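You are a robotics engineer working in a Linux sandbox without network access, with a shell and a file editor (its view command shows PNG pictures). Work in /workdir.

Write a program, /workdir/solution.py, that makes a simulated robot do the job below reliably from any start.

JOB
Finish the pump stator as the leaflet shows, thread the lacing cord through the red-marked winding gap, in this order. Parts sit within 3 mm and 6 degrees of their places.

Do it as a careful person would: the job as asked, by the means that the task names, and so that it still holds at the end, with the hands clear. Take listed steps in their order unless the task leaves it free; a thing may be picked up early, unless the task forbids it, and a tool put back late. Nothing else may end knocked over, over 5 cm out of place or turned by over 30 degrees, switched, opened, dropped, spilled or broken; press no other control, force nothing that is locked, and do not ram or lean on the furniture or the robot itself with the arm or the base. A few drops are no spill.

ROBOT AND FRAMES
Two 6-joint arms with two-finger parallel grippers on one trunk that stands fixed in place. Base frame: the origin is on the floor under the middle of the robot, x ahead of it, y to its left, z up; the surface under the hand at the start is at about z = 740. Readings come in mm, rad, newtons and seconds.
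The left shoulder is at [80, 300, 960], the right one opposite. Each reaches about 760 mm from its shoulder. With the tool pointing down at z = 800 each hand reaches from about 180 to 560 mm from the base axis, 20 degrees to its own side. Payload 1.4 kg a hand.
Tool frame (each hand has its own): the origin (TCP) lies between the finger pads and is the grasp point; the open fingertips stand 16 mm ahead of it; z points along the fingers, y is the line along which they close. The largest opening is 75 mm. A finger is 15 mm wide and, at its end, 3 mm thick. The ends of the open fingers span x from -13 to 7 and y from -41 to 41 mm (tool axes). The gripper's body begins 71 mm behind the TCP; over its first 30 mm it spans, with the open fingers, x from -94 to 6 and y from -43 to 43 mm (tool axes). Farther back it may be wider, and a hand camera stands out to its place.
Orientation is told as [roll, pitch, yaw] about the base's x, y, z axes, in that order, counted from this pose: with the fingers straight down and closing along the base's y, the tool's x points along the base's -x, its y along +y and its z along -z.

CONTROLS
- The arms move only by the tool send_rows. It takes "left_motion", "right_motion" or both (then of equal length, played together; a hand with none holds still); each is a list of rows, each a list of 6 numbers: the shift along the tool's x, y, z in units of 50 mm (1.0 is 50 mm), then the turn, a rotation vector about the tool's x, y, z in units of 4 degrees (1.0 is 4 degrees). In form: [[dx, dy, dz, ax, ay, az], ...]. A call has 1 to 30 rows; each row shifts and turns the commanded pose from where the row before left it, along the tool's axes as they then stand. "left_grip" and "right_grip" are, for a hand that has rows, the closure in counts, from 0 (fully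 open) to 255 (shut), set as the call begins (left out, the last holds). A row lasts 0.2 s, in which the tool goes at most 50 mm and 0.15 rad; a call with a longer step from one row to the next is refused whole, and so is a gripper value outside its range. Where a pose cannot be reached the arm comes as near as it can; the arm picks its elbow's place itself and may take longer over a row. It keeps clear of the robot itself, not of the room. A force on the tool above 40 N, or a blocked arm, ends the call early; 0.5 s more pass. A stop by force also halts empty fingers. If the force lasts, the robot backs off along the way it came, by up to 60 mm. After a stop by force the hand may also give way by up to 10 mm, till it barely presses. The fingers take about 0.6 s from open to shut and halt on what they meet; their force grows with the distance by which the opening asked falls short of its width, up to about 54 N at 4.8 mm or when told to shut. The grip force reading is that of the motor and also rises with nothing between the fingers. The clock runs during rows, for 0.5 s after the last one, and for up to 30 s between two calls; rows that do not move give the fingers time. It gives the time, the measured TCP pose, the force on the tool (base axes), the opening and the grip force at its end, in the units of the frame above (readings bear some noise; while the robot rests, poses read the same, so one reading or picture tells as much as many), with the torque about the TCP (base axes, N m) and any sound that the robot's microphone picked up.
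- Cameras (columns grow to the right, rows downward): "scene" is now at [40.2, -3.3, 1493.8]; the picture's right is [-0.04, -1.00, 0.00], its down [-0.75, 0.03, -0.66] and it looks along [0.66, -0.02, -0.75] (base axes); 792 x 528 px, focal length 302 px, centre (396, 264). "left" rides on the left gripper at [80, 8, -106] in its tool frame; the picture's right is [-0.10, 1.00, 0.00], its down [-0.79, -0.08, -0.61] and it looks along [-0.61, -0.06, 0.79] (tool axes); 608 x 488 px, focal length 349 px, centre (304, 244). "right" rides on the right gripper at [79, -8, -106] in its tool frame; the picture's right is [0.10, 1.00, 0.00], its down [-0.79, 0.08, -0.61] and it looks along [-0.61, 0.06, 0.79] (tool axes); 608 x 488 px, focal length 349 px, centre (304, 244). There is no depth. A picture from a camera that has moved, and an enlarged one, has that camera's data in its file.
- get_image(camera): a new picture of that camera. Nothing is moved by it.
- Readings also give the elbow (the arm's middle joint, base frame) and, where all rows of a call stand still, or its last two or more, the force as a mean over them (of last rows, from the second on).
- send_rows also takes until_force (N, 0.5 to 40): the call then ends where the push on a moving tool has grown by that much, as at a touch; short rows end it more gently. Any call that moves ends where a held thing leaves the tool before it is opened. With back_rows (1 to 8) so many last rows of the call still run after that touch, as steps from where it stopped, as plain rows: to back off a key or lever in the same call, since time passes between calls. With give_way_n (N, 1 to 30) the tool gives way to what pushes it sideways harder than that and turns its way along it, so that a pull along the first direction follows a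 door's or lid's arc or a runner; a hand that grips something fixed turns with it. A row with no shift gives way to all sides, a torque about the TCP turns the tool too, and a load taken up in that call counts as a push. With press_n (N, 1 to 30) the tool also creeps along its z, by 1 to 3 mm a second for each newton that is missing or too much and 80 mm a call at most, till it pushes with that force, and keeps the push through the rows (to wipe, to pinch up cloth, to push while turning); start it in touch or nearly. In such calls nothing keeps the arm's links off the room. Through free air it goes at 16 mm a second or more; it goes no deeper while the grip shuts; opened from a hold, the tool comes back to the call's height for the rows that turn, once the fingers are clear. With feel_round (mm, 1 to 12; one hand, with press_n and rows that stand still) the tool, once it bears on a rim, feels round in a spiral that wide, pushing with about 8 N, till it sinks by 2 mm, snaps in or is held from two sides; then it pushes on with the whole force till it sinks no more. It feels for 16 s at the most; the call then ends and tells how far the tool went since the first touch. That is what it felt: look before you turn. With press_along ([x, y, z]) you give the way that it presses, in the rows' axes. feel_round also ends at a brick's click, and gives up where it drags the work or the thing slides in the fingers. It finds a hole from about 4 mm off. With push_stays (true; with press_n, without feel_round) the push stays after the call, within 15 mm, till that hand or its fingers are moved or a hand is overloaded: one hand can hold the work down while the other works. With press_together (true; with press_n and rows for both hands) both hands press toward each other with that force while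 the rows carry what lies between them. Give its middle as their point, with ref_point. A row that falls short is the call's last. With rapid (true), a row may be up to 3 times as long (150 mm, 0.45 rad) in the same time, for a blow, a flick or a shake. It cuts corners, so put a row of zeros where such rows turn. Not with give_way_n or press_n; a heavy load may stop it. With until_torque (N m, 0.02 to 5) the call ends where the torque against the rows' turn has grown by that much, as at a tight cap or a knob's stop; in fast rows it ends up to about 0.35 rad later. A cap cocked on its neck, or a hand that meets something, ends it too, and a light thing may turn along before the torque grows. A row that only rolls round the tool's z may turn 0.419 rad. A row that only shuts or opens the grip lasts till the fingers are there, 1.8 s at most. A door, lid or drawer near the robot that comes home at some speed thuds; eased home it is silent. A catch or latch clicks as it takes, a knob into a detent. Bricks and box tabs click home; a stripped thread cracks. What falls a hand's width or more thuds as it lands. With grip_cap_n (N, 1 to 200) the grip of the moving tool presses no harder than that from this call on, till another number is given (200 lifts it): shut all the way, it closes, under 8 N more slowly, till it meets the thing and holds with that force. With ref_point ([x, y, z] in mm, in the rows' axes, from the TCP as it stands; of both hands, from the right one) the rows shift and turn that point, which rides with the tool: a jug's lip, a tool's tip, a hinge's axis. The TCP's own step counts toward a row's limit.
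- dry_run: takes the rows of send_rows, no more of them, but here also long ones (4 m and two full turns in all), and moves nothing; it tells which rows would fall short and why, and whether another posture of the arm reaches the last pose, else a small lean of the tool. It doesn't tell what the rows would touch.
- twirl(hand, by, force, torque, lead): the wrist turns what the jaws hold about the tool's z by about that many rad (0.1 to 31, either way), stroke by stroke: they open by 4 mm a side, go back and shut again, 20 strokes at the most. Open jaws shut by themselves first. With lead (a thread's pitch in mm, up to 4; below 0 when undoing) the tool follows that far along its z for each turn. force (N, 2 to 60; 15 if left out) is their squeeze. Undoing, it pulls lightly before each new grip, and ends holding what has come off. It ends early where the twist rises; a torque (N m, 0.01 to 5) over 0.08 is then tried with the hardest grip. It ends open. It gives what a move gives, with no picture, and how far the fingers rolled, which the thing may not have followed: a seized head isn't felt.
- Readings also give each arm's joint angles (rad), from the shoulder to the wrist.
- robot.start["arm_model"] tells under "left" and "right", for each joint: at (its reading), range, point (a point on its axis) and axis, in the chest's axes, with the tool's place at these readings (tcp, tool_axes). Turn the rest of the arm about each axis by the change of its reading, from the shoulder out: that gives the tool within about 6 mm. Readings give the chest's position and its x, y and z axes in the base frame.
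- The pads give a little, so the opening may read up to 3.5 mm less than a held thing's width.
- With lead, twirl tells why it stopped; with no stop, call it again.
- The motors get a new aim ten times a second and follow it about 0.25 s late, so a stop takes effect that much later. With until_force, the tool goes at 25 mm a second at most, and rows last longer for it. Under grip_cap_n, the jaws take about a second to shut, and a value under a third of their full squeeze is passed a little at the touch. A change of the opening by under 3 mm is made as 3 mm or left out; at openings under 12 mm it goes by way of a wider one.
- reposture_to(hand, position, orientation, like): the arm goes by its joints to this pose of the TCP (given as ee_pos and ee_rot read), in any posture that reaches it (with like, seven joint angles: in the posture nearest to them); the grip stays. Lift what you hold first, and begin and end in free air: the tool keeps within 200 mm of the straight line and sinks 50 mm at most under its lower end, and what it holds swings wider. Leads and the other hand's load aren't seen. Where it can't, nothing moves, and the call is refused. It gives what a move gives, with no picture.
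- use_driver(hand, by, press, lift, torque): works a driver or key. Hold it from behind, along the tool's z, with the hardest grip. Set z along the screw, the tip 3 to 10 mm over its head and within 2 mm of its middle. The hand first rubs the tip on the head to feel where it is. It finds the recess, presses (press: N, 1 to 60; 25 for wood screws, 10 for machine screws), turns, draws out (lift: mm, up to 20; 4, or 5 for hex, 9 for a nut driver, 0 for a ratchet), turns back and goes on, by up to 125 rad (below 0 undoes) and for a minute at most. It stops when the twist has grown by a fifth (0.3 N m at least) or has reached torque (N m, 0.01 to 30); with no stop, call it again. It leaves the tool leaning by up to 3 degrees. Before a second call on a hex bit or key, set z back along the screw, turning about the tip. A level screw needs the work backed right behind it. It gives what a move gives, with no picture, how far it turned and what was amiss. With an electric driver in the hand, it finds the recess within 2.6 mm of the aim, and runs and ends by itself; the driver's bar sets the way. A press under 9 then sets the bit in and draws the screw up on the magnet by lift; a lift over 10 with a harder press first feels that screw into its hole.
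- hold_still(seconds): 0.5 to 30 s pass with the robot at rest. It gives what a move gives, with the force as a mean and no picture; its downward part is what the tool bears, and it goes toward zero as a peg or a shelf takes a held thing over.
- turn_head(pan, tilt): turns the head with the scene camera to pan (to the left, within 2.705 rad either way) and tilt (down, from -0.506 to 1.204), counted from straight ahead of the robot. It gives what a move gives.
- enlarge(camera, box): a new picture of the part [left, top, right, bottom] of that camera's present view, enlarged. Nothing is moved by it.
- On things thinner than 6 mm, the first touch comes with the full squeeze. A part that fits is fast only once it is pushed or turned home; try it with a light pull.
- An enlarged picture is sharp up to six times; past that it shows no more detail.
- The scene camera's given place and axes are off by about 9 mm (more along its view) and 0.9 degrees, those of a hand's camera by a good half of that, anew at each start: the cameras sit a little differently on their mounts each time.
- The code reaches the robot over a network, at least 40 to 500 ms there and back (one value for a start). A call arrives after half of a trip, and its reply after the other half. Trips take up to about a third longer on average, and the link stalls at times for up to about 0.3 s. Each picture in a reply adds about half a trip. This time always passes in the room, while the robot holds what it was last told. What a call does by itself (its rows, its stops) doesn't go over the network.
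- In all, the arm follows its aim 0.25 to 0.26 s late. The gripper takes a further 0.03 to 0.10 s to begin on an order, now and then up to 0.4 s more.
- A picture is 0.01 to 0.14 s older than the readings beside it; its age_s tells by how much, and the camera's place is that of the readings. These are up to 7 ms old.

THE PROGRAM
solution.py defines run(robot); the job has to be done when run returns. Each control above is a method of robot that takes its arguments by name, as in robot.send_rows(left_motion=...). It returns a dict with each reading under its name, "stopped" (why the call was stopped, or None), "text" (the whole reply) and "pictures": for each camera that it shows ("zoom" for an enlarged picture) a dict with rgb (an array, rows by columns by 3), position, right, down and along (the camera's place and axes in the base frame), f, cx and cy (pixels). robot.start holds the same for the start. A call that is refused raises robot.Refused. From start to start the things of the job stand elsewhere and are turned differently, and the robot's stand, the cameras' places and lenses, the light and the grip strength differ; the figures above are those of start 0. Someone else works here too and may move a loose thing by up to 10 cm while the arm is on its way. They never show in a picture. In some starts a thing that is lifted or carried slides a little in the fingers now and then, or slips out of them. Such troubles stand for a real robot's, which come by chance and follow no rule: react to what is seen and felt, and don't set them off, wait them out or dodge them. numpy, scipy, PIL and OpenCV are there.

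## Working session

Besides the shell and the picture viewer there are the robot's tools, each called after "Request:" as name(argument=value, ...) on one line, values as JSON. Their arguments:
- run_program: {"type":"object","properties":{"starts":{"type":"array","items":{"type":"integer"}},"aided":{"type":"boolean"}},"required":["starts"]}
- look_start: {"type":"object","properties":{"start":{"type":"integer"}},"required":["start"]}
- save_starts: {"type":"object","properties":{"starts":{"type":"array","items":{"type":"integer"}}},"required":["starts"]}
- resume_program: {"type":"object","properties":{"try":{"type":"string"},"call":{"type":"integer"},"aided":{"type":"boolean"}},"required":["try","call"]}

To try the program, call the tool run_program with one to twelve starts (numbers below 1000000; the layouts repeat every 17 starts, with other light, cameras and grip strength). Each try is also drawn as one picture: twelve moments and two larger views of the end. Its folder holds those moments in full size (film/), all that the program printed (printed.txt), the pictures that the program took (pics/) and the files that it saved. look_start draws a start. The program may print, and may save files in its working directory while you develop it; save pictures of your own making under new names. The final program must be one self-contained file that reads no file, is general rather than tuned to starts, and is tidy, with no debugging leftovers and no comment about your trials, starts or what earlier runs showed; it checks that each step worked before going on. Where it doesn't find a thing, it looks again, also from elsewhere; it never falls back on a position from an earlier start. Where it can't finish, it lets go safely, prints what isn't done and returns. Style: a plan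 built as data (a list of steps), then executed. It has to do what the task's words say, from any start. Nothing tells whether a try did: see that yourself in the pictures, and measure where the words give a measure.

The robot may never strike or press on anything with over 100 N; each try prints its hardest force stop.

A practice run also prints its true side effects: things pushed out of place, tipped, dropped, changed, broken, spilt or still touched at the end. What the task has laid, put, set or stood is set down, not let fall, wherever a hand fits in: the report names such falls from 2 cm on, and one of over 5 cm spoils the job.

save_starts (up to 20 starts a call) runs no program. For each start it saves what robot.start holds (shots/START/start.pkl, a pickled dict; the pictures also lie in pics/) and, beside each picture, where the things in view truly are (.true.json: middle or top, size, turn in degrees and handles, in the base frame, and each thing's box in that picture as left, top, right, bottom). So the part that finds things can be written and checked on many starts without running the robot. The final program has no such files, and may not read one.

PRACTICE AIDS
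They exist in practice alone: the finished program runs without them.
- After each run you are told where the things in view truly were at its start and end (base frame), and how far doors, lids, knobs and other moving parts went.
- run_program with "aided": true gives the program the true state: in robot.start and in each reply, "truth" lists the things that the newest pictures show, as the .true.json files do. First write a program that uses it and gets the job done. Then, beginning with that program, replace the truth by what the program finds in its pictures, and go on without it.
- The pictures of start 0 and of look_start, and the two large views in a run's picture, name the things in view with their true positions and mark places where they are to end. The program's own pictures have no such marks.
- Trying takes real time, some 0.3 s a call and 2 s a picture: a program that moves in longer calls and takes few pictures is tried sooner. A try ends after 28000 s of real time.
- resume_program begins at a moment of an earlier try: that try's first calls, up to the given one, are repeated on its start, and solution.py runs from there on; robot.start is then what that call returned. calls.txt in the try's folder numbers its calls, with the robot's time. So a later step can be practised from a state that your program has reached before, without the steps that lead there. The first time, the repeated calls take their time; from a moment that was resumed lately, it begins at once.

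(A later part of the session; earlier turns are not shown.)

```bash
cd /workdir; ls; ls dev; wc -l dev/{geom,vision,shapes,body,arm,bench,eyes,grips,hands,work,lace,e11,off,devlog}.py
```

```text
dev
pics
runs
shots
solution.py
start0
__pycache__
arm.py
ba.py
bak
bench.py
body.py
calfit.py
calmodel.py
dbg.py
devlog.py
e1.py
e10.py
e11.py
e2.py
e3.py
e4.py
e5.py
e6.py
e7.py
e8.py
e9.py
eyes.py
feas.py
feas2.py
fing.py
geom.py
grips.py
hands.py
kin.py
lace.py
off.py
old_grips.py
old_work.py
ov.py
py
reach.py
resid.py
shapes.py
sheet.py
vision.py
work.py
xl.py
   111 dev/geom.py
   283 dev/vision.py
   267 dev/shapes.py
   112 dev/body.py
   204 dev/arm.py
   106 dev/bench.py
   195 dev/eyes.py
   255 dev/grips.py
   188 dev/hands.py
   137 dev/work.py
    91 dev/lace.py
    37 dev/e11.py
    29 dev/off.py
    75 dev/devlog.py
  2090 total
```

```bash
cd /workdir/dev; cat geom.py vision.py shapes.py
```

```text
import collections
import functools
import heapq
import itertools

import cv2
import numpy as np
from scipy.spatial.transform import Rotation

# ---------------------------------------------------------------- geometry

X, Y, Z = np.eye(3)
HERE = np.eye(4)
POINTING_DOWN = np.diag([-1.0, 1.0, -1.0])


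def rot(vector):
    return cv2.Rodrigues(np.asarray(vector, float))[0]


def rotvec(R):
    return Rotation.from_matrix(R).as_rotvec()


def pose(R=np.eye(3), p=(0, 0, 0)):
    T = np.eye(4)
    T[:3, :3], T[:3, 3] = R, p
    return T


def shift(*p):
    return pose(p=np.ravel(p))


def turn(axis, degrees):
    return pose(rot(np.asarray(axis) * np.radians(degrees)))


def inv(T):
    return pose(T[:3, :3].T, -T[:3, :3].T @ T[:3, 3])


def squared(T):
    """T with the rounding errors taken out of its axes."""
    return pose(Rotation.from_matrix(T[:3, :3]).as_matrix(), T[:3, 3])


def apply(T, points):
    return np.asarray(points, float) @ T[:3, :3].T + T[:3, 3]


def unit(v):
    return v / np.maximum(np.linalg.norm(v, axis=-1, keepdims=True), 1e-9)


def nudged(T, twist):
    """T shifted by twist[:3] and turned about its own origin by twist[3:], in the outer axes."""
    return pose(rot(twist[3:]) @ T[:3, :3], T[:3, 3] + twist[:3])


def twist_to(A, B):
    return np.r_[B[:3, 3] - A[:3, 3], rotvec(B[:3, :3] @ A[:3, :3].T)]


def apart(A, B):
    """Distance (mm) and angle (degrees) between two poses."""
    twist = twist_to(A, B)
    return np.linalg.norm(twist[:3]), np.degrees(np.linalg.norm(twist[3:]))


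def tool_axes(heading, tilt):
    """The tool leaning from straight down by tilt toward heading (degrees), closing level."""
    return turn(Z, heading) @ turn(Y, -tilt) @ pose(POINTING_DOWN)


def station(angle, radius=0.0, z=0.0):
    """A frame on the stator: x points outward, y along the circle, z up."""
    return turn(Z, angle) @ shift(radius, 0, z)


def spread(mm, degrees):
    return np.r_[np.ones(3) * mm, np.ones(3) * np.radians(degrees)]


def cross_matrix(v):
    return np.cross(np.eye(3), v)


def leverage(T, point):
    """How a pose at this point, fixed to frame T, moves with a twist in T's own axes."""
    R = T[:3, :3]
    return np.block([[R, -cross_matrix(point - T[:3, 3]) @ R], [np.zeros((3, 3)), R]])


def box_distance(points, middle, half):
    beyond = np.abs(points - middle) - half
    return np.linalg.norm(np.maximum(beyond, 0), axis=-1) + np.minimum(beyond.max(-1), 0)


def rod_distance(points, a, b, radius):
    a, way = np.asarray(a, float), np.subtract(b, a)
    along = np.clip((points - a) @ way / (way @ way), 0, 1)
    return np.linalg.norm(points - a - along[..., None] * way, axis=-1) - radius


def box_corners(middle, half):
    return middle + np.array([(x, y, z) for x in (-1, 1) for y in (-1, 1) for z in (-1, 1)]) * half


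def line(a, b, step):
    return np.linspace(a, b, int(np.linalg.norm(np.subtract(b, a)) / step) + 2)
from geom import *

# ---------------------------------------------------------------- fitting outlines to pictures

# A cue weighs the logarithms of red, green and blue so that the inside of an edge scores high.
DARK, DIM = (-0.6, -0.25, -0.15), (-1.6, -0.2, -0.2)
RED, BLUE, YELLOW = (1.3, -1.3, 0), (-0.8, 0, 0.8), (0, 1.0, -1.0)
GREEN, COPPER, WHITE, EITHER = (-1.5, 1.5, 0), (0.8, 0, -0.8), (-0.6, 0, 0.8), (0, 0, 0)


class View:
    """A picture with its camera's pose (x right, y down, z along)."""

    def __init__(self, picture, T=None):
        self.rgb = np.asarray(picture["rgb"])
        self.plain = self.rgb.astype(np.float32)
        self.log = np.log(self.plain + 12)
        self.f, self.centre = picture["f"], np.array([picture["cx"], picture["cy"]]) - 0.5
        axes = np.column_stack([picture[k] for k in ("right", "down", "along")])
        self.told = pose(Rotation.from_matrix(axes).as_matrix(), picture["position"])
        self.T = self.told if T is None else T
        self.size = np.array(self.rgb.shape[1::-1])
        self.screens = []
        self.slopes = {}

    def project(self, points):
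        local = apply(inv(self.T), points)
        depth = np.maximum(local[..., 2], 1.0)
        return self.centre + self.f * local[..., :2] / depth[..., None], depth

    def ray(self, pixel):
        xy = (np.asarray(pixel, float) - self.centre) / self.f
        return unit(np.concatenate([xy, np.ones_like(xy[..., :1])], -1) @ self.T[:3, :3].T)

    def at_height(self, pixel, z):
        ray, eye = self.ray(pixel), self.T[:3, 3]
        return eye + ray * ((z - eye[2]) / ray[..., 2])[..., None]

    def frames(self, points, border=4):
        pixels, depth = self.project(points)
        return ((pixels > border) & (pixels < self.size - 1 - border)).all(-1) & (depth > 20)

    def shows(self, points):
        shown = self.frames(points)
        for screen in self.screens:
            shown[shown] = ~hidden(points[shown], self.T[:3, 3], screen)
        return shown


def hidden(points, eye, solid):
    """Which of the points have something solid on the way to the eye."""
    if not len(points):
        return np.zeros(0, bool)
    span = np.linalg.norm(eye - points, axis=1)
    steps = np.r_[np.arange(2, 20, 1.5), np.arange(20, 150, 3.0), np.arange(150, 420, 9.0)]
    steps = steps[steps < span.max() - 20]
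    spots = points[:, None] + unit(eye - points)[:, None] * steps[:, None]
    return (solid(spots.reshape(-1, 3)).reshape(spots.shape[:2]) & (steps < span[:, None] - 20)).any(1)


def sample(image, pixels):
    flat = pixels.reshape(-1, pixels.shape[-2], 2).astype(np.float32)
    values = cv2.remap(image, flat, None, cv2.INTER_LINEAR, borderMode=cv2.BORDER_REPLICATE)
    return values.reshape(pixels.shape[:-1] + image.shape[2:])


def edge(a, b, outward, cue, step=1.5):
    """Rows of point, direction, outward direction and cue along a straight edge."""
    a, b = np.asarray(a, float), np.asarray(b, float)
    count = max(1, int(np.linalg.norm(b - a) / step))
    points = a + (b - a) * ((np.arange(count) + 0.5) / count)[:, None]
    return np.hstack([points, np.tile(np.r_[unit(b - a), outward, cue], (count, 1))])


def arc(radius, z, outward, cue, step, span=(0, 360), centre=(0, 0)):
    """The same along a level arc; outward is given as (radial, upward)."""
    count = max(1, int(np.radians(span[1] - span[0]) * radius / step))
    angles = np.radians(span[0] + (span[1] - span[0]) * (np.arange(count) + 0.5) / count)
    radial = np.c_[np.cos(angles), np.sin(angles), np.zeros(count)]
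    return np.hstack([radial * radius + np.r_[centre, z], np.cross(Z, radial),
                      radial * outward[0] + Z * outward[1], np.tile(cue, (count, 1))])


def moved(T, edges):
    R = T[:3, :3]
    return np.hstack([apply(T, edges[:, :3]), edges[:, 3:6] @ R.T, edges[:, 6:9] @ R.T, edges[:, 9:]])


def flanks(eye, centre, radius, low, high, cue, step=1.5):
    """The two contour lines of an upright cylinder."""
    toward = np.r_[eye[:2] - centre[:2], 0]
    lean = radius / np.linalg.norm(toward)
    rows = []
    for side in (-1, 1):
        normal = unit(toward) * lean + side * np.cross(Z, unit(toward)) * np.sqrt(max(1 - lean ** 2, 0))
        foot = np.r_[centre[:2], 0] + normal * radius
        rows.append(edge(foot + Z * low, foot + Z * high, normal, cue, step))
    return np.vstack(rows)


def contour(corners, eye, cue, steps=(1.2, 0.6)):
    """The contour of the convex body with these corners; steps are for long and for short edges."""
    middle = corners.mean(0)
    sight = unit(middle - eye)
    across = unit(np.cross(sight, (0.31, 0.52, 0.8)))
    rays = corners - eye
    flat = np.c_[rays @ across, rays @ np.cross(sight, across)] / (rays @ sight)[:, None]
    ring = corners[cv2.convexHull((flat * 1000).astype(np.float32), returnPoints=False)[:, 0]]
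    rows = []
    for a, b in zip(ring, np.roll(ring, -1, 0)):
        outward = unit(np.cross(a - eye, b - eye))
        rows.append(edge(a, b, outward * np.sign(outward @ (a - middle)), cue, steps[int(np.linalg.norm(b - a) < 12)]))
    return np.vstack(rows)


def outline(pieces, eye, cue):
    """The outline of several convex bodies together."""
    contours = [contour(corners, eye, cue) for corners in pieces]
    rows = np.vstack(contours)
    beside = rows[:, :3] + 0.15 * rows[:, 6:9] - eye
    return rows[~np.any([(beside @ each[:, 6:9].T < 0).all(1) for each in contours], 0)]


def image_edges(view, edges):
    """Pixels of edge points and their outward unit normals in the picture."""
    pixels, depth = view.project(edges[:, :3])
    along = unit(view.project(edges[:, :3] + 0.1 * edges[:, 3:6])[0] - pixels)
    normals = np.c_[along[:, 1], -along[:, 0]]
    outward = view.project(edges[:, :3] + 0.1 * edges[:, 6:9])[0] - pixels
    return pixels, normals * np.where((normals * outward).sum(1) < 0, -1, 1)[:, None], depth


def contrast(difference, cues):
    """How well a step in colour (inside less outside) suits each edge's cue."""
    signed = np.einsum("n...c,nc->n...", difference, cues)
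    unsigned = np.abs(difference).mean(-1)
    free = ~cues.any(1).reshape((-1,) + (1,) * (signed.ndim - 1))
    return np.maximum(np.where(free, unsigned, signed), 0)


def saturated(strength):
    return strength / (strength + 0.25)


def falls(profile):
    """The drop from inside to outside at each place along profiles across edges."""
    return (2 * (profile[:, 2:-4] + profile[:, 1:-5] - profile[:, 4:-2] - profile[:, 5:-1])
            + profile[:, :-6] - profile[:, 6:]) / 5


def seek_edges(view, edges, reach):
    """For each edge point, the offset (pixels) to the likeliest step within reach, and its strength."""
    pixels, normals, _ = image_edges(view, edges)
    pitch = max(0.5, reach / 12)
    half = int(np.ceil(reach / pitch)) + 18
    offsets = np.arange(-half, half + 1) * pitch
    along = np.c_[normals[:, 1], -normals[:, 0]]
    lines = pixels[:, None] + normals[:, None] * offsets[:, None]
    profile = sum(sample(view.plain, lines + along[:, None] * k) for k in (-2, -1, 0, 1, 2)) / 5
    steps = contrast(falls(np.log(profile + 12)), edges[:, 9:])
    # The soft border of a shadow goes on falling to both sides; a true edge does not.
    steps = saturated(np.maximum(steps[:, 10:-10] - np.minimum(steps[:, :-20], steps[:, 20:]), 0))
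    profile, offsets = profile[:, 10:-10], offsets[13:-13]
    here = steps[:, 4:-4]
    merit = here * (here >= steps[:, 3:-5]) * (here > steps[:, 5:-3]) * np.exp(-0.5 * (offsets[4:-4] / (0.6 * reach)) ** 2)
    rows, best = np.arange(len(edges)), merit.argmax(1) + 4
    strength = np.where(merit.max(1) > 0, steps[rows, best], 0)
    # Logarithms draw an edge toward its darker side, so its exact place is read from plain values.
    drops = falls(profile)
    drops = np.einsum("nkc,nc->nk", drops, unit(drops[rows, best]))
    for _ in range(3):
        best = best - 1 + np.argmax([drops[rows, best + k] for k in (-1, 0, 1)], 0)
    a, b, c = (drops[rows, best + k] for k in (-1, 0, 1))
    fine = 0.5 * (a - c) / np.minimum(a - 2 * b + c, -1e-6)
    return offsets[best] + np.clip(fine, -0.5, 0.5) * pitch, strength


def seen_edges(shape, T, view):
    """The edges of a shape at pose T that the view shows, in the shape's frame."""
    eye = apply(inv(T), view.T[:3, 3])
    edges = shape.edges(eye)
    edges = edges[np.abs((unit(eye - edges[:, :3]) * edges[:, 3:6]).sum(1)) < 0.95]
    return edges[view.shows(apply(T, edges[:, :3]))]


# A fitted pose, the share of its edges that were found, their number, the pose's covariance,
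# and a finer measure than the share by which to compare fits.
Fit = collections.namedtuple("Fit", "T share count covariance merit", defaults=(0.0, 0, None, 0.0))


def refine(shape, views, T, doubt, reaches=(10, 6, 4, 2.5, 2), prior=None):
    """Pull the shape's edges onto the pictures' edges; doubt tells how far it may stray from prior."""
    prior = T if prior is None else prior
    stiffness = np.diag(1 / doubt ** 2) if doubt.ndim == 1 else np.linalg.inv(doubt)
    result = Fit(T)
    for reach in reaches:
        matches = []
        for view in views:
            local = seen_edges(shape, T, view)
            if len(local) >= 4:
                edges = moved(T, local)
                pixels, normals, _ = image_edges(view, edges)
                offsets, strength = seek_edges(view, edges, reach)
                matches.append((view, local[:, :3], normals, (pixels * normals).sum(1) + offsets, strength))
        if not matches:
            return result
        strength = np.concatenate([match[4] for match in matches])
        for scale in (reach, reach / 2, reach / 3, max(reach / 5, 0.5)):
            rows, misses = [], []
            for view, local, normals, found, _ in matches:
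                points = apply(T, local)
                pixels, depth = view.project(points)
                lean = -(normals * (pixels - view.centre)).sum(1) / view.f
                push = (np.c_[normals, lean] @ view.T[:3, :3].T) * (view.f / depth)[:, None]
                rows.append(np.hstack([push, np.cross(points - T[:3, 3], push)]))
                misses.append(found - (pixels * normals).sum(1))
            rows, misses = np.vstack(rows), np.concatenate(misses)
            weights = np.where(strength > 0.15, strength, 0) / (1 + (misses / scale) ** 2) ** 2
            weights = weights / max(1.5, reach / 2) ** 2
            normal = rows.T @ (rows * weights[:, None]) + stiffness
            T = nudged(T, np.linalg.solve(normal, rows.T @ (misses * weights) + stiffness @ twist_to(T, prior)))
        good = (strength > 0.2) & (np.abs(misses) < 1.2)
        merit = (np.minimum(strength / 0.4, 1) / (1 + misses ** 2)).sum() / (len(misses) + 4)
        result = Fit(T, good.mean(), int(good.sum()), np.linalg.inv(normal), merit)
    return result


def slide(shape, view, T, reach, blur=1.5):
    """Shift the shape across the picture, by up to reach pixels, to where its edges suit best."""
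    edges = seen_edges(shape, T, view)
    if len(edges) < 8:
        return 0.0, T
    edges = moved(T, edges[::len(edges) // 250 + 1])
    pixels, normals, depth = image_edges(view, edges)
    smooth = cv2.GaussianBlur(view.log, (0, 0), blur * 0.7)
    steps = np.arange(-reach, reach + 1, blur * 1.3)
    shifts = np.stack(np.meshgrid(steps, steps), -1).reshape(-1, 2)
    spots, across = pixels[:, None] + shifts, normals[:, None] * blur * 1.2
    suits = saturated(contrast(sample(smooth, spots - across) - sample(smooth, spots + across), edges[:, 9:]))
    score = suits.mean(0) * (1 - 0.15 * (shifts ** 2).sum(1) / reach ** 2)
    best = score.argmax()
    middle = pixels.mean(0)
    way = (view.ray(middle + shifts[best]) - view.ray(middle)) * depth.mean()
    return score[best], shift(way) @ T


def locate(shape, views, T, doubt, tries=1, keep=3):
    """Find the shape near pose T: slide several guesses over the first view and refine the best."""
    view = views[0]
    covariance = np.diag(doubt ** 2) if doubt.ndim == 1 else doubt
    scale = view.f / np.linalg.norm(T[:3, 3] - view.T[:3, 3])
    reach = float(np.clip(2.5 * np.sqrt(np.diag(covariance)[:3].max()) * scale, 6, 150))
    blur = max(1.5, reach / 26)
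    sight = unit(T[:3, 3] - view.T[:3, 3])
    chance = np.random.default_rng(len(views) + tries)
    guesses = [T]
    for depth in np.linspace(-2, 2, tries - 1) * np.sqrt(sight @ covariance[:3, :3] @ sight):
        guesses.append(nudged(T, np.r_[sight * depth, chance.multivariate_normal(np.zeros(6), covariance)[3:]]))
    slid = sorted((slide(shape, view, guess, reach, blur) for guess in guesses), key=lambda s: -s[0])
    reaches = (5 * blur, 3.5 * blur, 2.5 * blur, 4, 2.5, 2)
    fits = [refine(shape, views, guess, doubt, reaches, T) for _, guess in slid[:keep]]
    return max(fits, key=lambda fit: fit.merit)


def scan(view, edges, middle, count):
    """The scores and level shifts with which these edges suit the picture best."""
    edges = edges[::len(edges) // 90 + 1]
    pixels, normals, _ = image_edges(view, edges)
    cue = tuple(edges[0, 9:])
    if cue not in view.slopes:
        smooth = cv2.GaussianBlur(view.log @ np.float32(cue), (0, 0), 1.5)
        dx, dy = (cv2.Sobel(smooth, cv2.CV_32F, k, 1 - k)[::2, ::2] / 2 for k in (1, 0))
        steps = [np.maximum(-dx * np.cos(a) - dy * np.sin(a), 0) for a in np.arange(16) * np.pi / 8]
        view.slopes[cue] = [np.pad(saturated(step), 150) for step in steps]
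    height, width = np.array(view.slopes[cue][0].shape) - 300
    score = np.zeros((height, width), np.float32)
    ways = np.round(np.arctan2(normals[:, 1], normals[:, 0]) * 8 / np.pi).astype(int) % 16
    corners = np.clip((pixels - view.project(middle)[0]) / 2 + 150, 0, 300).round().astype(int)
    for (column, row), way in zip(corners, ways):
        score += view.slopes[cue][way][row:row + height, column:column + width] / len(ways)
    rows, columns = np.nonzero(score == cv2.dilate(score, np.ones((15, 15), np.uint8)))
    return [(score[rows[k], columns[k]], view.at_height((2 * columns[k], 2 * rows[k]), middle[2]) - middle)
            for k in np.argsort(-score[rows, columns])[:count]]
from vision import *

# ---------------------------------------------------------------- the stator and its parts

BENCH = -95.0


class Stator:
    """Its frame has the origin in the middle of the stack's top and x toward the open slots."""

    PITCH = 22.5
    BORE, TOOTH, OUTSIDE, STACK = 40.9, 6.23, 75.0, 50.0
    RING = (50.0, 70.0, 16.0, 31.0)
    SLOT, WEDGE_TOP, WEDGE_REST = 44.4, 11.0, 9.0
    GROOVE, GROOVE_FLOOR, GROOVE_PLAY = 60.0, 18.5, 1.25
    LEAD, COLLAR_TOP, LEAD_TOP, COLLAR, WIRE = 66.0, 39.0, 93.0, 4.25, 1.4
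    LEADS = {"blue": 112.5, "yellow": 90.0, "red": 67.5}
    OPEN_SLOTS = (-56.25, -33.75, -11.25, 11.25, 33.75, 56.25)
    POCKETS = (22.5, -22.5, -67.5)
    TIES = (45, 0, -45, -90, 135, 157.5, 180, -157.5)
    GAP, KNOT = -135.0, (-63.0, -33.0, 24.0)
    CUFF = (47.0, 61.0, 6.1, 1.25)
    MARK = (4.55, 16.5, 62.0)
    POSTS = (180, 60, -60)
    TIE = (1.8, 49.0, 71.0, 32.0)

    def __init__(self):
        self.spots = np.vstack([line(station(angle, self.LEAD, 36)[:3, 3], station(angle, self.LEAD, 92)[:3, 3], 3)
                                for angle in self.LEADS.values()])
        self.wedged = {a for a in np.arange(-168.75, 180, self.PITCH) if a not in self.OPEN_SLOTS}

    def solid(self, points):
        x, y, z = points.T
        radius, angle = np.hypot(x, y), np.degrees(np.arctan2(y, x))
        beside = np.abs(np.radians(angle % self.PITCH - self.PITCH / 2)) * radius
        inner, outer, low, high = self.RING
        stack = (z < -0.3) & (radius > self.BORE + 0.8) & (radius < self.OUTSIDE - 0.4)
        ring = ((radius - (inner + outer) / 2) / 10.8) ** 4 + ((z - (low + high) / 2) / 8.3) ** 4 < 1
        legs = (z > 0) & (z < high - 5) & (radius > 48.5) & (radius < 61) & (beside < 4.3 + np.maximum(z - 8, 0) / 2)
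        wedges = (z < self.WEDGE_TOP - 0.4) & (np.abs(radius - self.SLOT) < 1.2) & (beside < 4.2)
        return stack | ring | legs | (wedges & np.isin(self.slot_of(points), list(self.wedged)))

    def distance(self, points):
        flat = np.c_[np.hypot(points[:, 0], points[:, 1]), points[:, 2]]
        found = [box_distance(flat, (58, -45), (17, 45)), box_distance(flat, (60, 23.5), (6.5, 4)) - 4.5,
                 box_distance(flat, (54, 8), (7, 8)), box_distance(flat, (47, -91), (47, 4))]
        found += [box_distance(apply(inv(station(angle)), points), (85, 0, -58), (12, 10, 35)) for angle in self.POSTS]
        for angle in self.LEADS.values():
            foot = station(angle, self.LEAD)[:3, 3]
            found.append(rod_distance(points, foot + Z * 31, foot + Z * (self.LEAD_TOP - 1.5), 1.5))
            found.append(rod_distance(points, foot + Z * 31, foot + Z * 36, self.COLLAR))
        found.append(np.where(np.isin(self.slot_of(points), list(self.wedged)),
                              box_distance(flat, (self.SLOT, 0), (1.6, self.WEDGE_TOP)), np.inf))
        return np.min(found, 0)

    def slot_of(self, points):
        return (np.degrees(np.arctan2(points[:, 1], points[:, 0])) // self.PITCH + 0.5) * self.PITCH

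    def features(self, eye):
        def facing(T, sign):
            return sign * apply(inv(T), eye)[0] > 0.3 * np.linalg.norm(eye[:2] - T[:2, 3])

        for angle in np.arange(0, 360, self.PITCH):
            T, w = station(angle, self.BORE), self.TOOTH
            if facing(T, -1):
                yield "tooth top", moved(T, edge((0, 1 - w, 0), (0, w - 1, 0), Z, DARK, 1.2))
                for side in (-1, 1):
                    yield "tooth side", moved(T, edge((0, side * w, -1), (0, side * w, -25), side * Y, DIM, 2))
        for angle in self.wedged:
            T = station(angle, self.SLOT)
            yield "wedge", moved(T, box_edges(apply(inv(T), eye), (1.5, 4.5), 2, self.WEDGE_TOP, RED, foot=False))
        for colour, angle in self.LEADS.items():
            centre = station(angle, self.LEAD)[:3, 3]
            cue = {"blue": BLUE, "yellow": (-1.0, 1.4, -0.3), "red": (0.4, -1.4, 1.0)}[colour]
            yield "collar", flanks(eye, centre, self.COLLAR, self.COLLAR_TOP - 7, self.COLLAR_TOP - 1, cue, 0.7)
            yield "lead", flanks(eye, centre, self.WIRE, self.COLLAR_TOP + 3, self.LEAD_TOP - 2, EITHER, 2)
            away = unit(np.r_[centre[:2] - eye[:2], 0]) * np.sign(eye[2] - self.LEAD_TOP)
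            top, across = centre + Z * self.LEAD_TOP + away * 0.8, np.cross(Z, away) * 0.5
            yield "lead top", edge(top - across, top + across, Z + away, EITHER, 0.2)
        half, drop, start = self.MARK
        for radius, sign in ((self.OUTSIDE + 0.1, 1), (self.BORE - 0.1, -1)):
            T = station(self.GAP, radius)
            if facing(T, sign):
                for side in (-1, 1):
                    yield f"mark{sign}", moved(T, edge((0, side * half, -1), (0, side * half, 1 - drop), side * Y, RED, 1))
                yield f"mark foot{sign}", moved(T, edge((0, 1 - half, -drop), (0, half - 1, -drop), -Z, RED, 0.4))
        if eye[2] > 15:
            T = station(self.GAP)
            yield "mark end", moved(T, edge((start, 1 - half, 0), (start, half - 1, 0), -X, RED, 0.6))
            for side in (-1, 1):
                yield "mark top", moved(T, edge((start + 1, side * half, 0), (74, side * half, 0), side * Y, RED, 1))
            rim = arc(self.OUTSIDE, 0, (1, 0), EITHER, 3)
            yield "rim", rim[(unit(eye - rim[:, :3]) * rim[:, 6:9]).sum(1) < 0]
        for angle in self.TIES:
            T = station(angle)
            half, inner, outer, top = self.TIE
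            sight = unit(apply(inv(T), eye) - (60, 0, top))
            for side in (-1, 1):
                if sight[2] > 0.3 and abs(sight[1]) < 1.2 * sight[2]:
                    yield f"tie top {angle} {side}", moved(T, edge((56, side * half, top), (64, side * half, top), side * Y, WHITE, 1.2))
                for radius, sign in ((inner, -1), (outer, 1)):
                    if sign * sight[0] > 0.6:
                        yield f"tie{sign} {angle} {side}", moved(T, edge((radius, side * half, 20), (radius, side * half, 27), side * Y, WHITE, 1.2))
        if np.hypot(*eye[:2]) > self.OUTSIDE + 5:
            yield "stack", flanks(eye, np.zeros(3), self.OUTSIDE, -25, -1, EITHER, 1.5)

    def edges(self, eye):
        rows = np.vstack([rows for _, rows in self.features(eye)])
        return rows[~hidden(rows[:, :3], eye, self.solid)]


def box_edges(eye, half, low, high, cue, foot=True, trim=0.8, step=1.5):
    """The contour of an upright box."""
    lows, highs = np.r_[-half[0], -half[1], low], np.r_[half[0], half[1], high]
    rows = []
    for along in range(3):
        i, j = (along + 1) % 3, (along + 2) % 3
        for si in (-1, 1):
            for sj in (-1, 1):
                corner = np.where(np.eye(3)[i] * si + np.eye(3)[j] * sj > 0, highs, lows)
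                on_foot = along != 2 and corner[2] == low
                if ((eye[i] - corner[i]) * si > 0) != ((eye[j] - corner[j]) * sj > 0) and (foot or not on_foot):
                    a, b = corner.copy(), corner.copy()
                    a[along], b[along] = lows[along] + trim, highs[along] - trim
                    rows.append(edge(a, b, np.eye(3)[i] * si + np.eye(3)[j] * sj, cue, step))
    return np.vstack(rows) if rows else np.zeros((0, 12))


def level_ring(half, z):
    return np.array([(x * half[0], y * half[1], z) for x in (-1, 1) for y in (-1, 1)])


class Part:
    """A loose part. Its frame has the origin at the end that goes in first, and z along its length.

    In its rack, which is RACK high, that end stands FOOT over the bench. SHOWN is the stretch that shows when it is in place.
    """

    TURNS, CORD, seated = (0, 180), np.inf, False

    def __init__(self, T, racked=False):
        self.T, self.racked = T, racked
        self.middle = Z * self.LENGTH / 2
        self.half = np.r_[self.HALF, self.LENGTH / 2]
        self.spots = np.vstack([line(corner, corner + Z * self.LENGTH, 4) for corner in level_ring(self.HALF, 0)])

    @classmethod
    def symmetries(cls):
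        return [flip @ turn(Z, angle) for flip in (HERE, shift(Z * cls.LENGTH) @ turn(X, 180)) for angle in cls.TURNS]

    def twins(self):
        """The poses that this part may be taken to have; one from a rack keeps its sides as they are."""
        return [self.T] if self.racked else [self.T @ S for S in self.symmetries()]

    def edges(self, eye):
        return contour(self.CORNERS, eye, self.CUE)

    def distance(self, points):
        return box_distance(points, self.middle, self.half)

    @classmethod
    def lying(cls, roll=0):
        """Its pose when it lies level with its middle at the origin and its leading end toward x."""
        return turn(Y, -90) @ turn(Z, roll) @ shift(-Z * cls.LENGTH / 2)

    @property
    def centre(self):
        return apply(self.T, self.middle)

    def spine(self, low, high):
        return line(Z * low, Z * high, 3)


class Wedge(Part):
    NAME, CUE, HALF, LENGTH = "slot wedge", (1.0, -1.4, 0), (1.5, 4.5), 62.0
    FOOT, RACK, SHOWN = 8.0, 28.0, (55, 62)
    CORNERS = np.vstack([level_ring((1, 3.5), 0), level_ring(HALF, 2), level_ring(HALF, 60), level_ring((1, 3.5), 62)])


class Sleeve(Part):
    HALF, LENGTH = (3.8, 3.8), 45.0
    FOOT, RACK, SHOWN = 20.0, 20.0, (10, 45)
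    CORNERS = np.array([station(angle, radius, z)[:3, 3] for angle in range(0, 360, 15)
                        for radius, z in ((3.4, 0), (3.82, 0.4), (3.82, 44.6), (3.4, 45))])

    def edges(self, eye):
        return contour(self.CORNERS, eye, self.CUE, (1.5, 0.3))

    def twins(self):
        return [T @ turn(Z, angle) for T in super().twins()[::2] for angle in range(0, 360, 15)]

    def distance(self, points):
        return box_distance(np.c_[np.hypot(points[:, 0], points[:, 1]), points[:, 2]], (0, 22.5), (3.8, 22.5))


class BlueSleeve(Sleeve):
    NAME, CUE, COLOUR = "blue sleeve", BLUE, "blue"


class YellowSleeve(Sleeve):
    NAME, CUE, COLOUR = "yellow sleeve", YELLOW, "yellow"


class RedSleeve(Sleeve):
    NAME, CUE, COLOUR = "red sleeve", RED, "red"


class Separator(Part):
    """A thin sheet, bent round a centre that lies on its -x."""

    NAME, CUE, HALF, LENGTH = "phase separator", (-1.0, 2.0, -1.0), (0.5, 17.0), 28.0
    FOOT, RACK, SHOWN = 12.0, 20.0, (20, 28)
    RADIUS, SPAN, TURNS = 60.0, 16.3, (0,)
    # Their rack goes on in a plate with the bodkin's two rests: middles, from the last separator, and half sizes.
    RACK_END = (((-1, 31, 10), (25, 7, 10)), ((-1, 82, 2), (15, 44, 2)), ((-1, 77, 7), (12, 3, 7)), ((-1, 117, 7), (12, 3, 7)))

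    def __init__(self, T, racked=False):
        super().__init__(T, racked)
        self.spots = np.array([self.on_sheet(angle, z) for angle in np.linspace(-self.SPAN, self.SPAN, 9)
                               for z in np.linspace(0, self.LENGTH, 6)])
        joints = np.array([[self.on_sheet(angle, z, out) for z in (0, self.LENGTH) for out in (-self.HALF[0], self.HALF[0])]
                           for angle in np.linspace(-self.SPAN, self.SPAN, 6)])
        self.pieces = np.concatenate([joints[:-1], joints[1:]], 1)

    def on_sheet(self, angle, z, out=0.0):
        return station(angle, self.RADIUS + out, z)[:3, 3] - X * self.RADIUS

    def spine(self, low, high):
        return self.spots[(self.spots[:, 2] >= low) & (self.spots[:, 2] <= high)]

    def edges(self, eye):
        return outline(self.pieces, eye, self.CUE)

    def distance(self, points):
        x, y, z = (points + X * self.RADIUS).T
        return box_distance(np.c_[np.hypot(x, y) - self.RADIUS, np.arctan2(y, x) * self.RADIUS, z], self.middle, self.half)


class Bodkin(Part):
    """Its point leads; the cord leaves its other end and reaches CORD mm from the knot on the stator."""

    NAME, CUE, HALF, LENGTH, CORD = "lacing bodkin", YELLOW, (1.5, 2.5), 58.0, 270.0
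    SHOWN, EYE = (0, 15), 54.0
    CORNERS = np.vstack([level_ring((1.35, 0.15), 0.4), level_ring((1.35, 2.3), 8), level_ring((1.35, 2.3), 57.9)])

    @classmethod
    def symmetries(cls):
        return [turn(Z, angle) for angle in cls.TURNS]

    def twins(self):
        return [self.T]

    @property
    def tail(self):
        return apply(self.T, Z * self.LENGTH)

    @property
    def width(self):
        """Its width as it lies, flat or on edge."""
        return 2 * self.HALF[int(abs(self.T[2, 0]) > 0.7)]

    def edges(self, eye):
        rows = [contour(self.CORNERS, eye, self.CUE, (1.5, 0.6)), flanks(eye, np.zeros(3), 0.95, 59.5, 61.5, WHITE, 0.5)]
        if abs(unit(eye - Z * self.EYE)[0]) > 0.3:
            face = shift(np.sign(eye[0]) * self.HALF[0], 0, self.EYE) @ turn(Y, 90)
            rows.append(moved(face, arc(1.1, 0, (1, 0), (-0.8, -0.2, 0.6), 0.35)))
        return np.vstack(rows)
```

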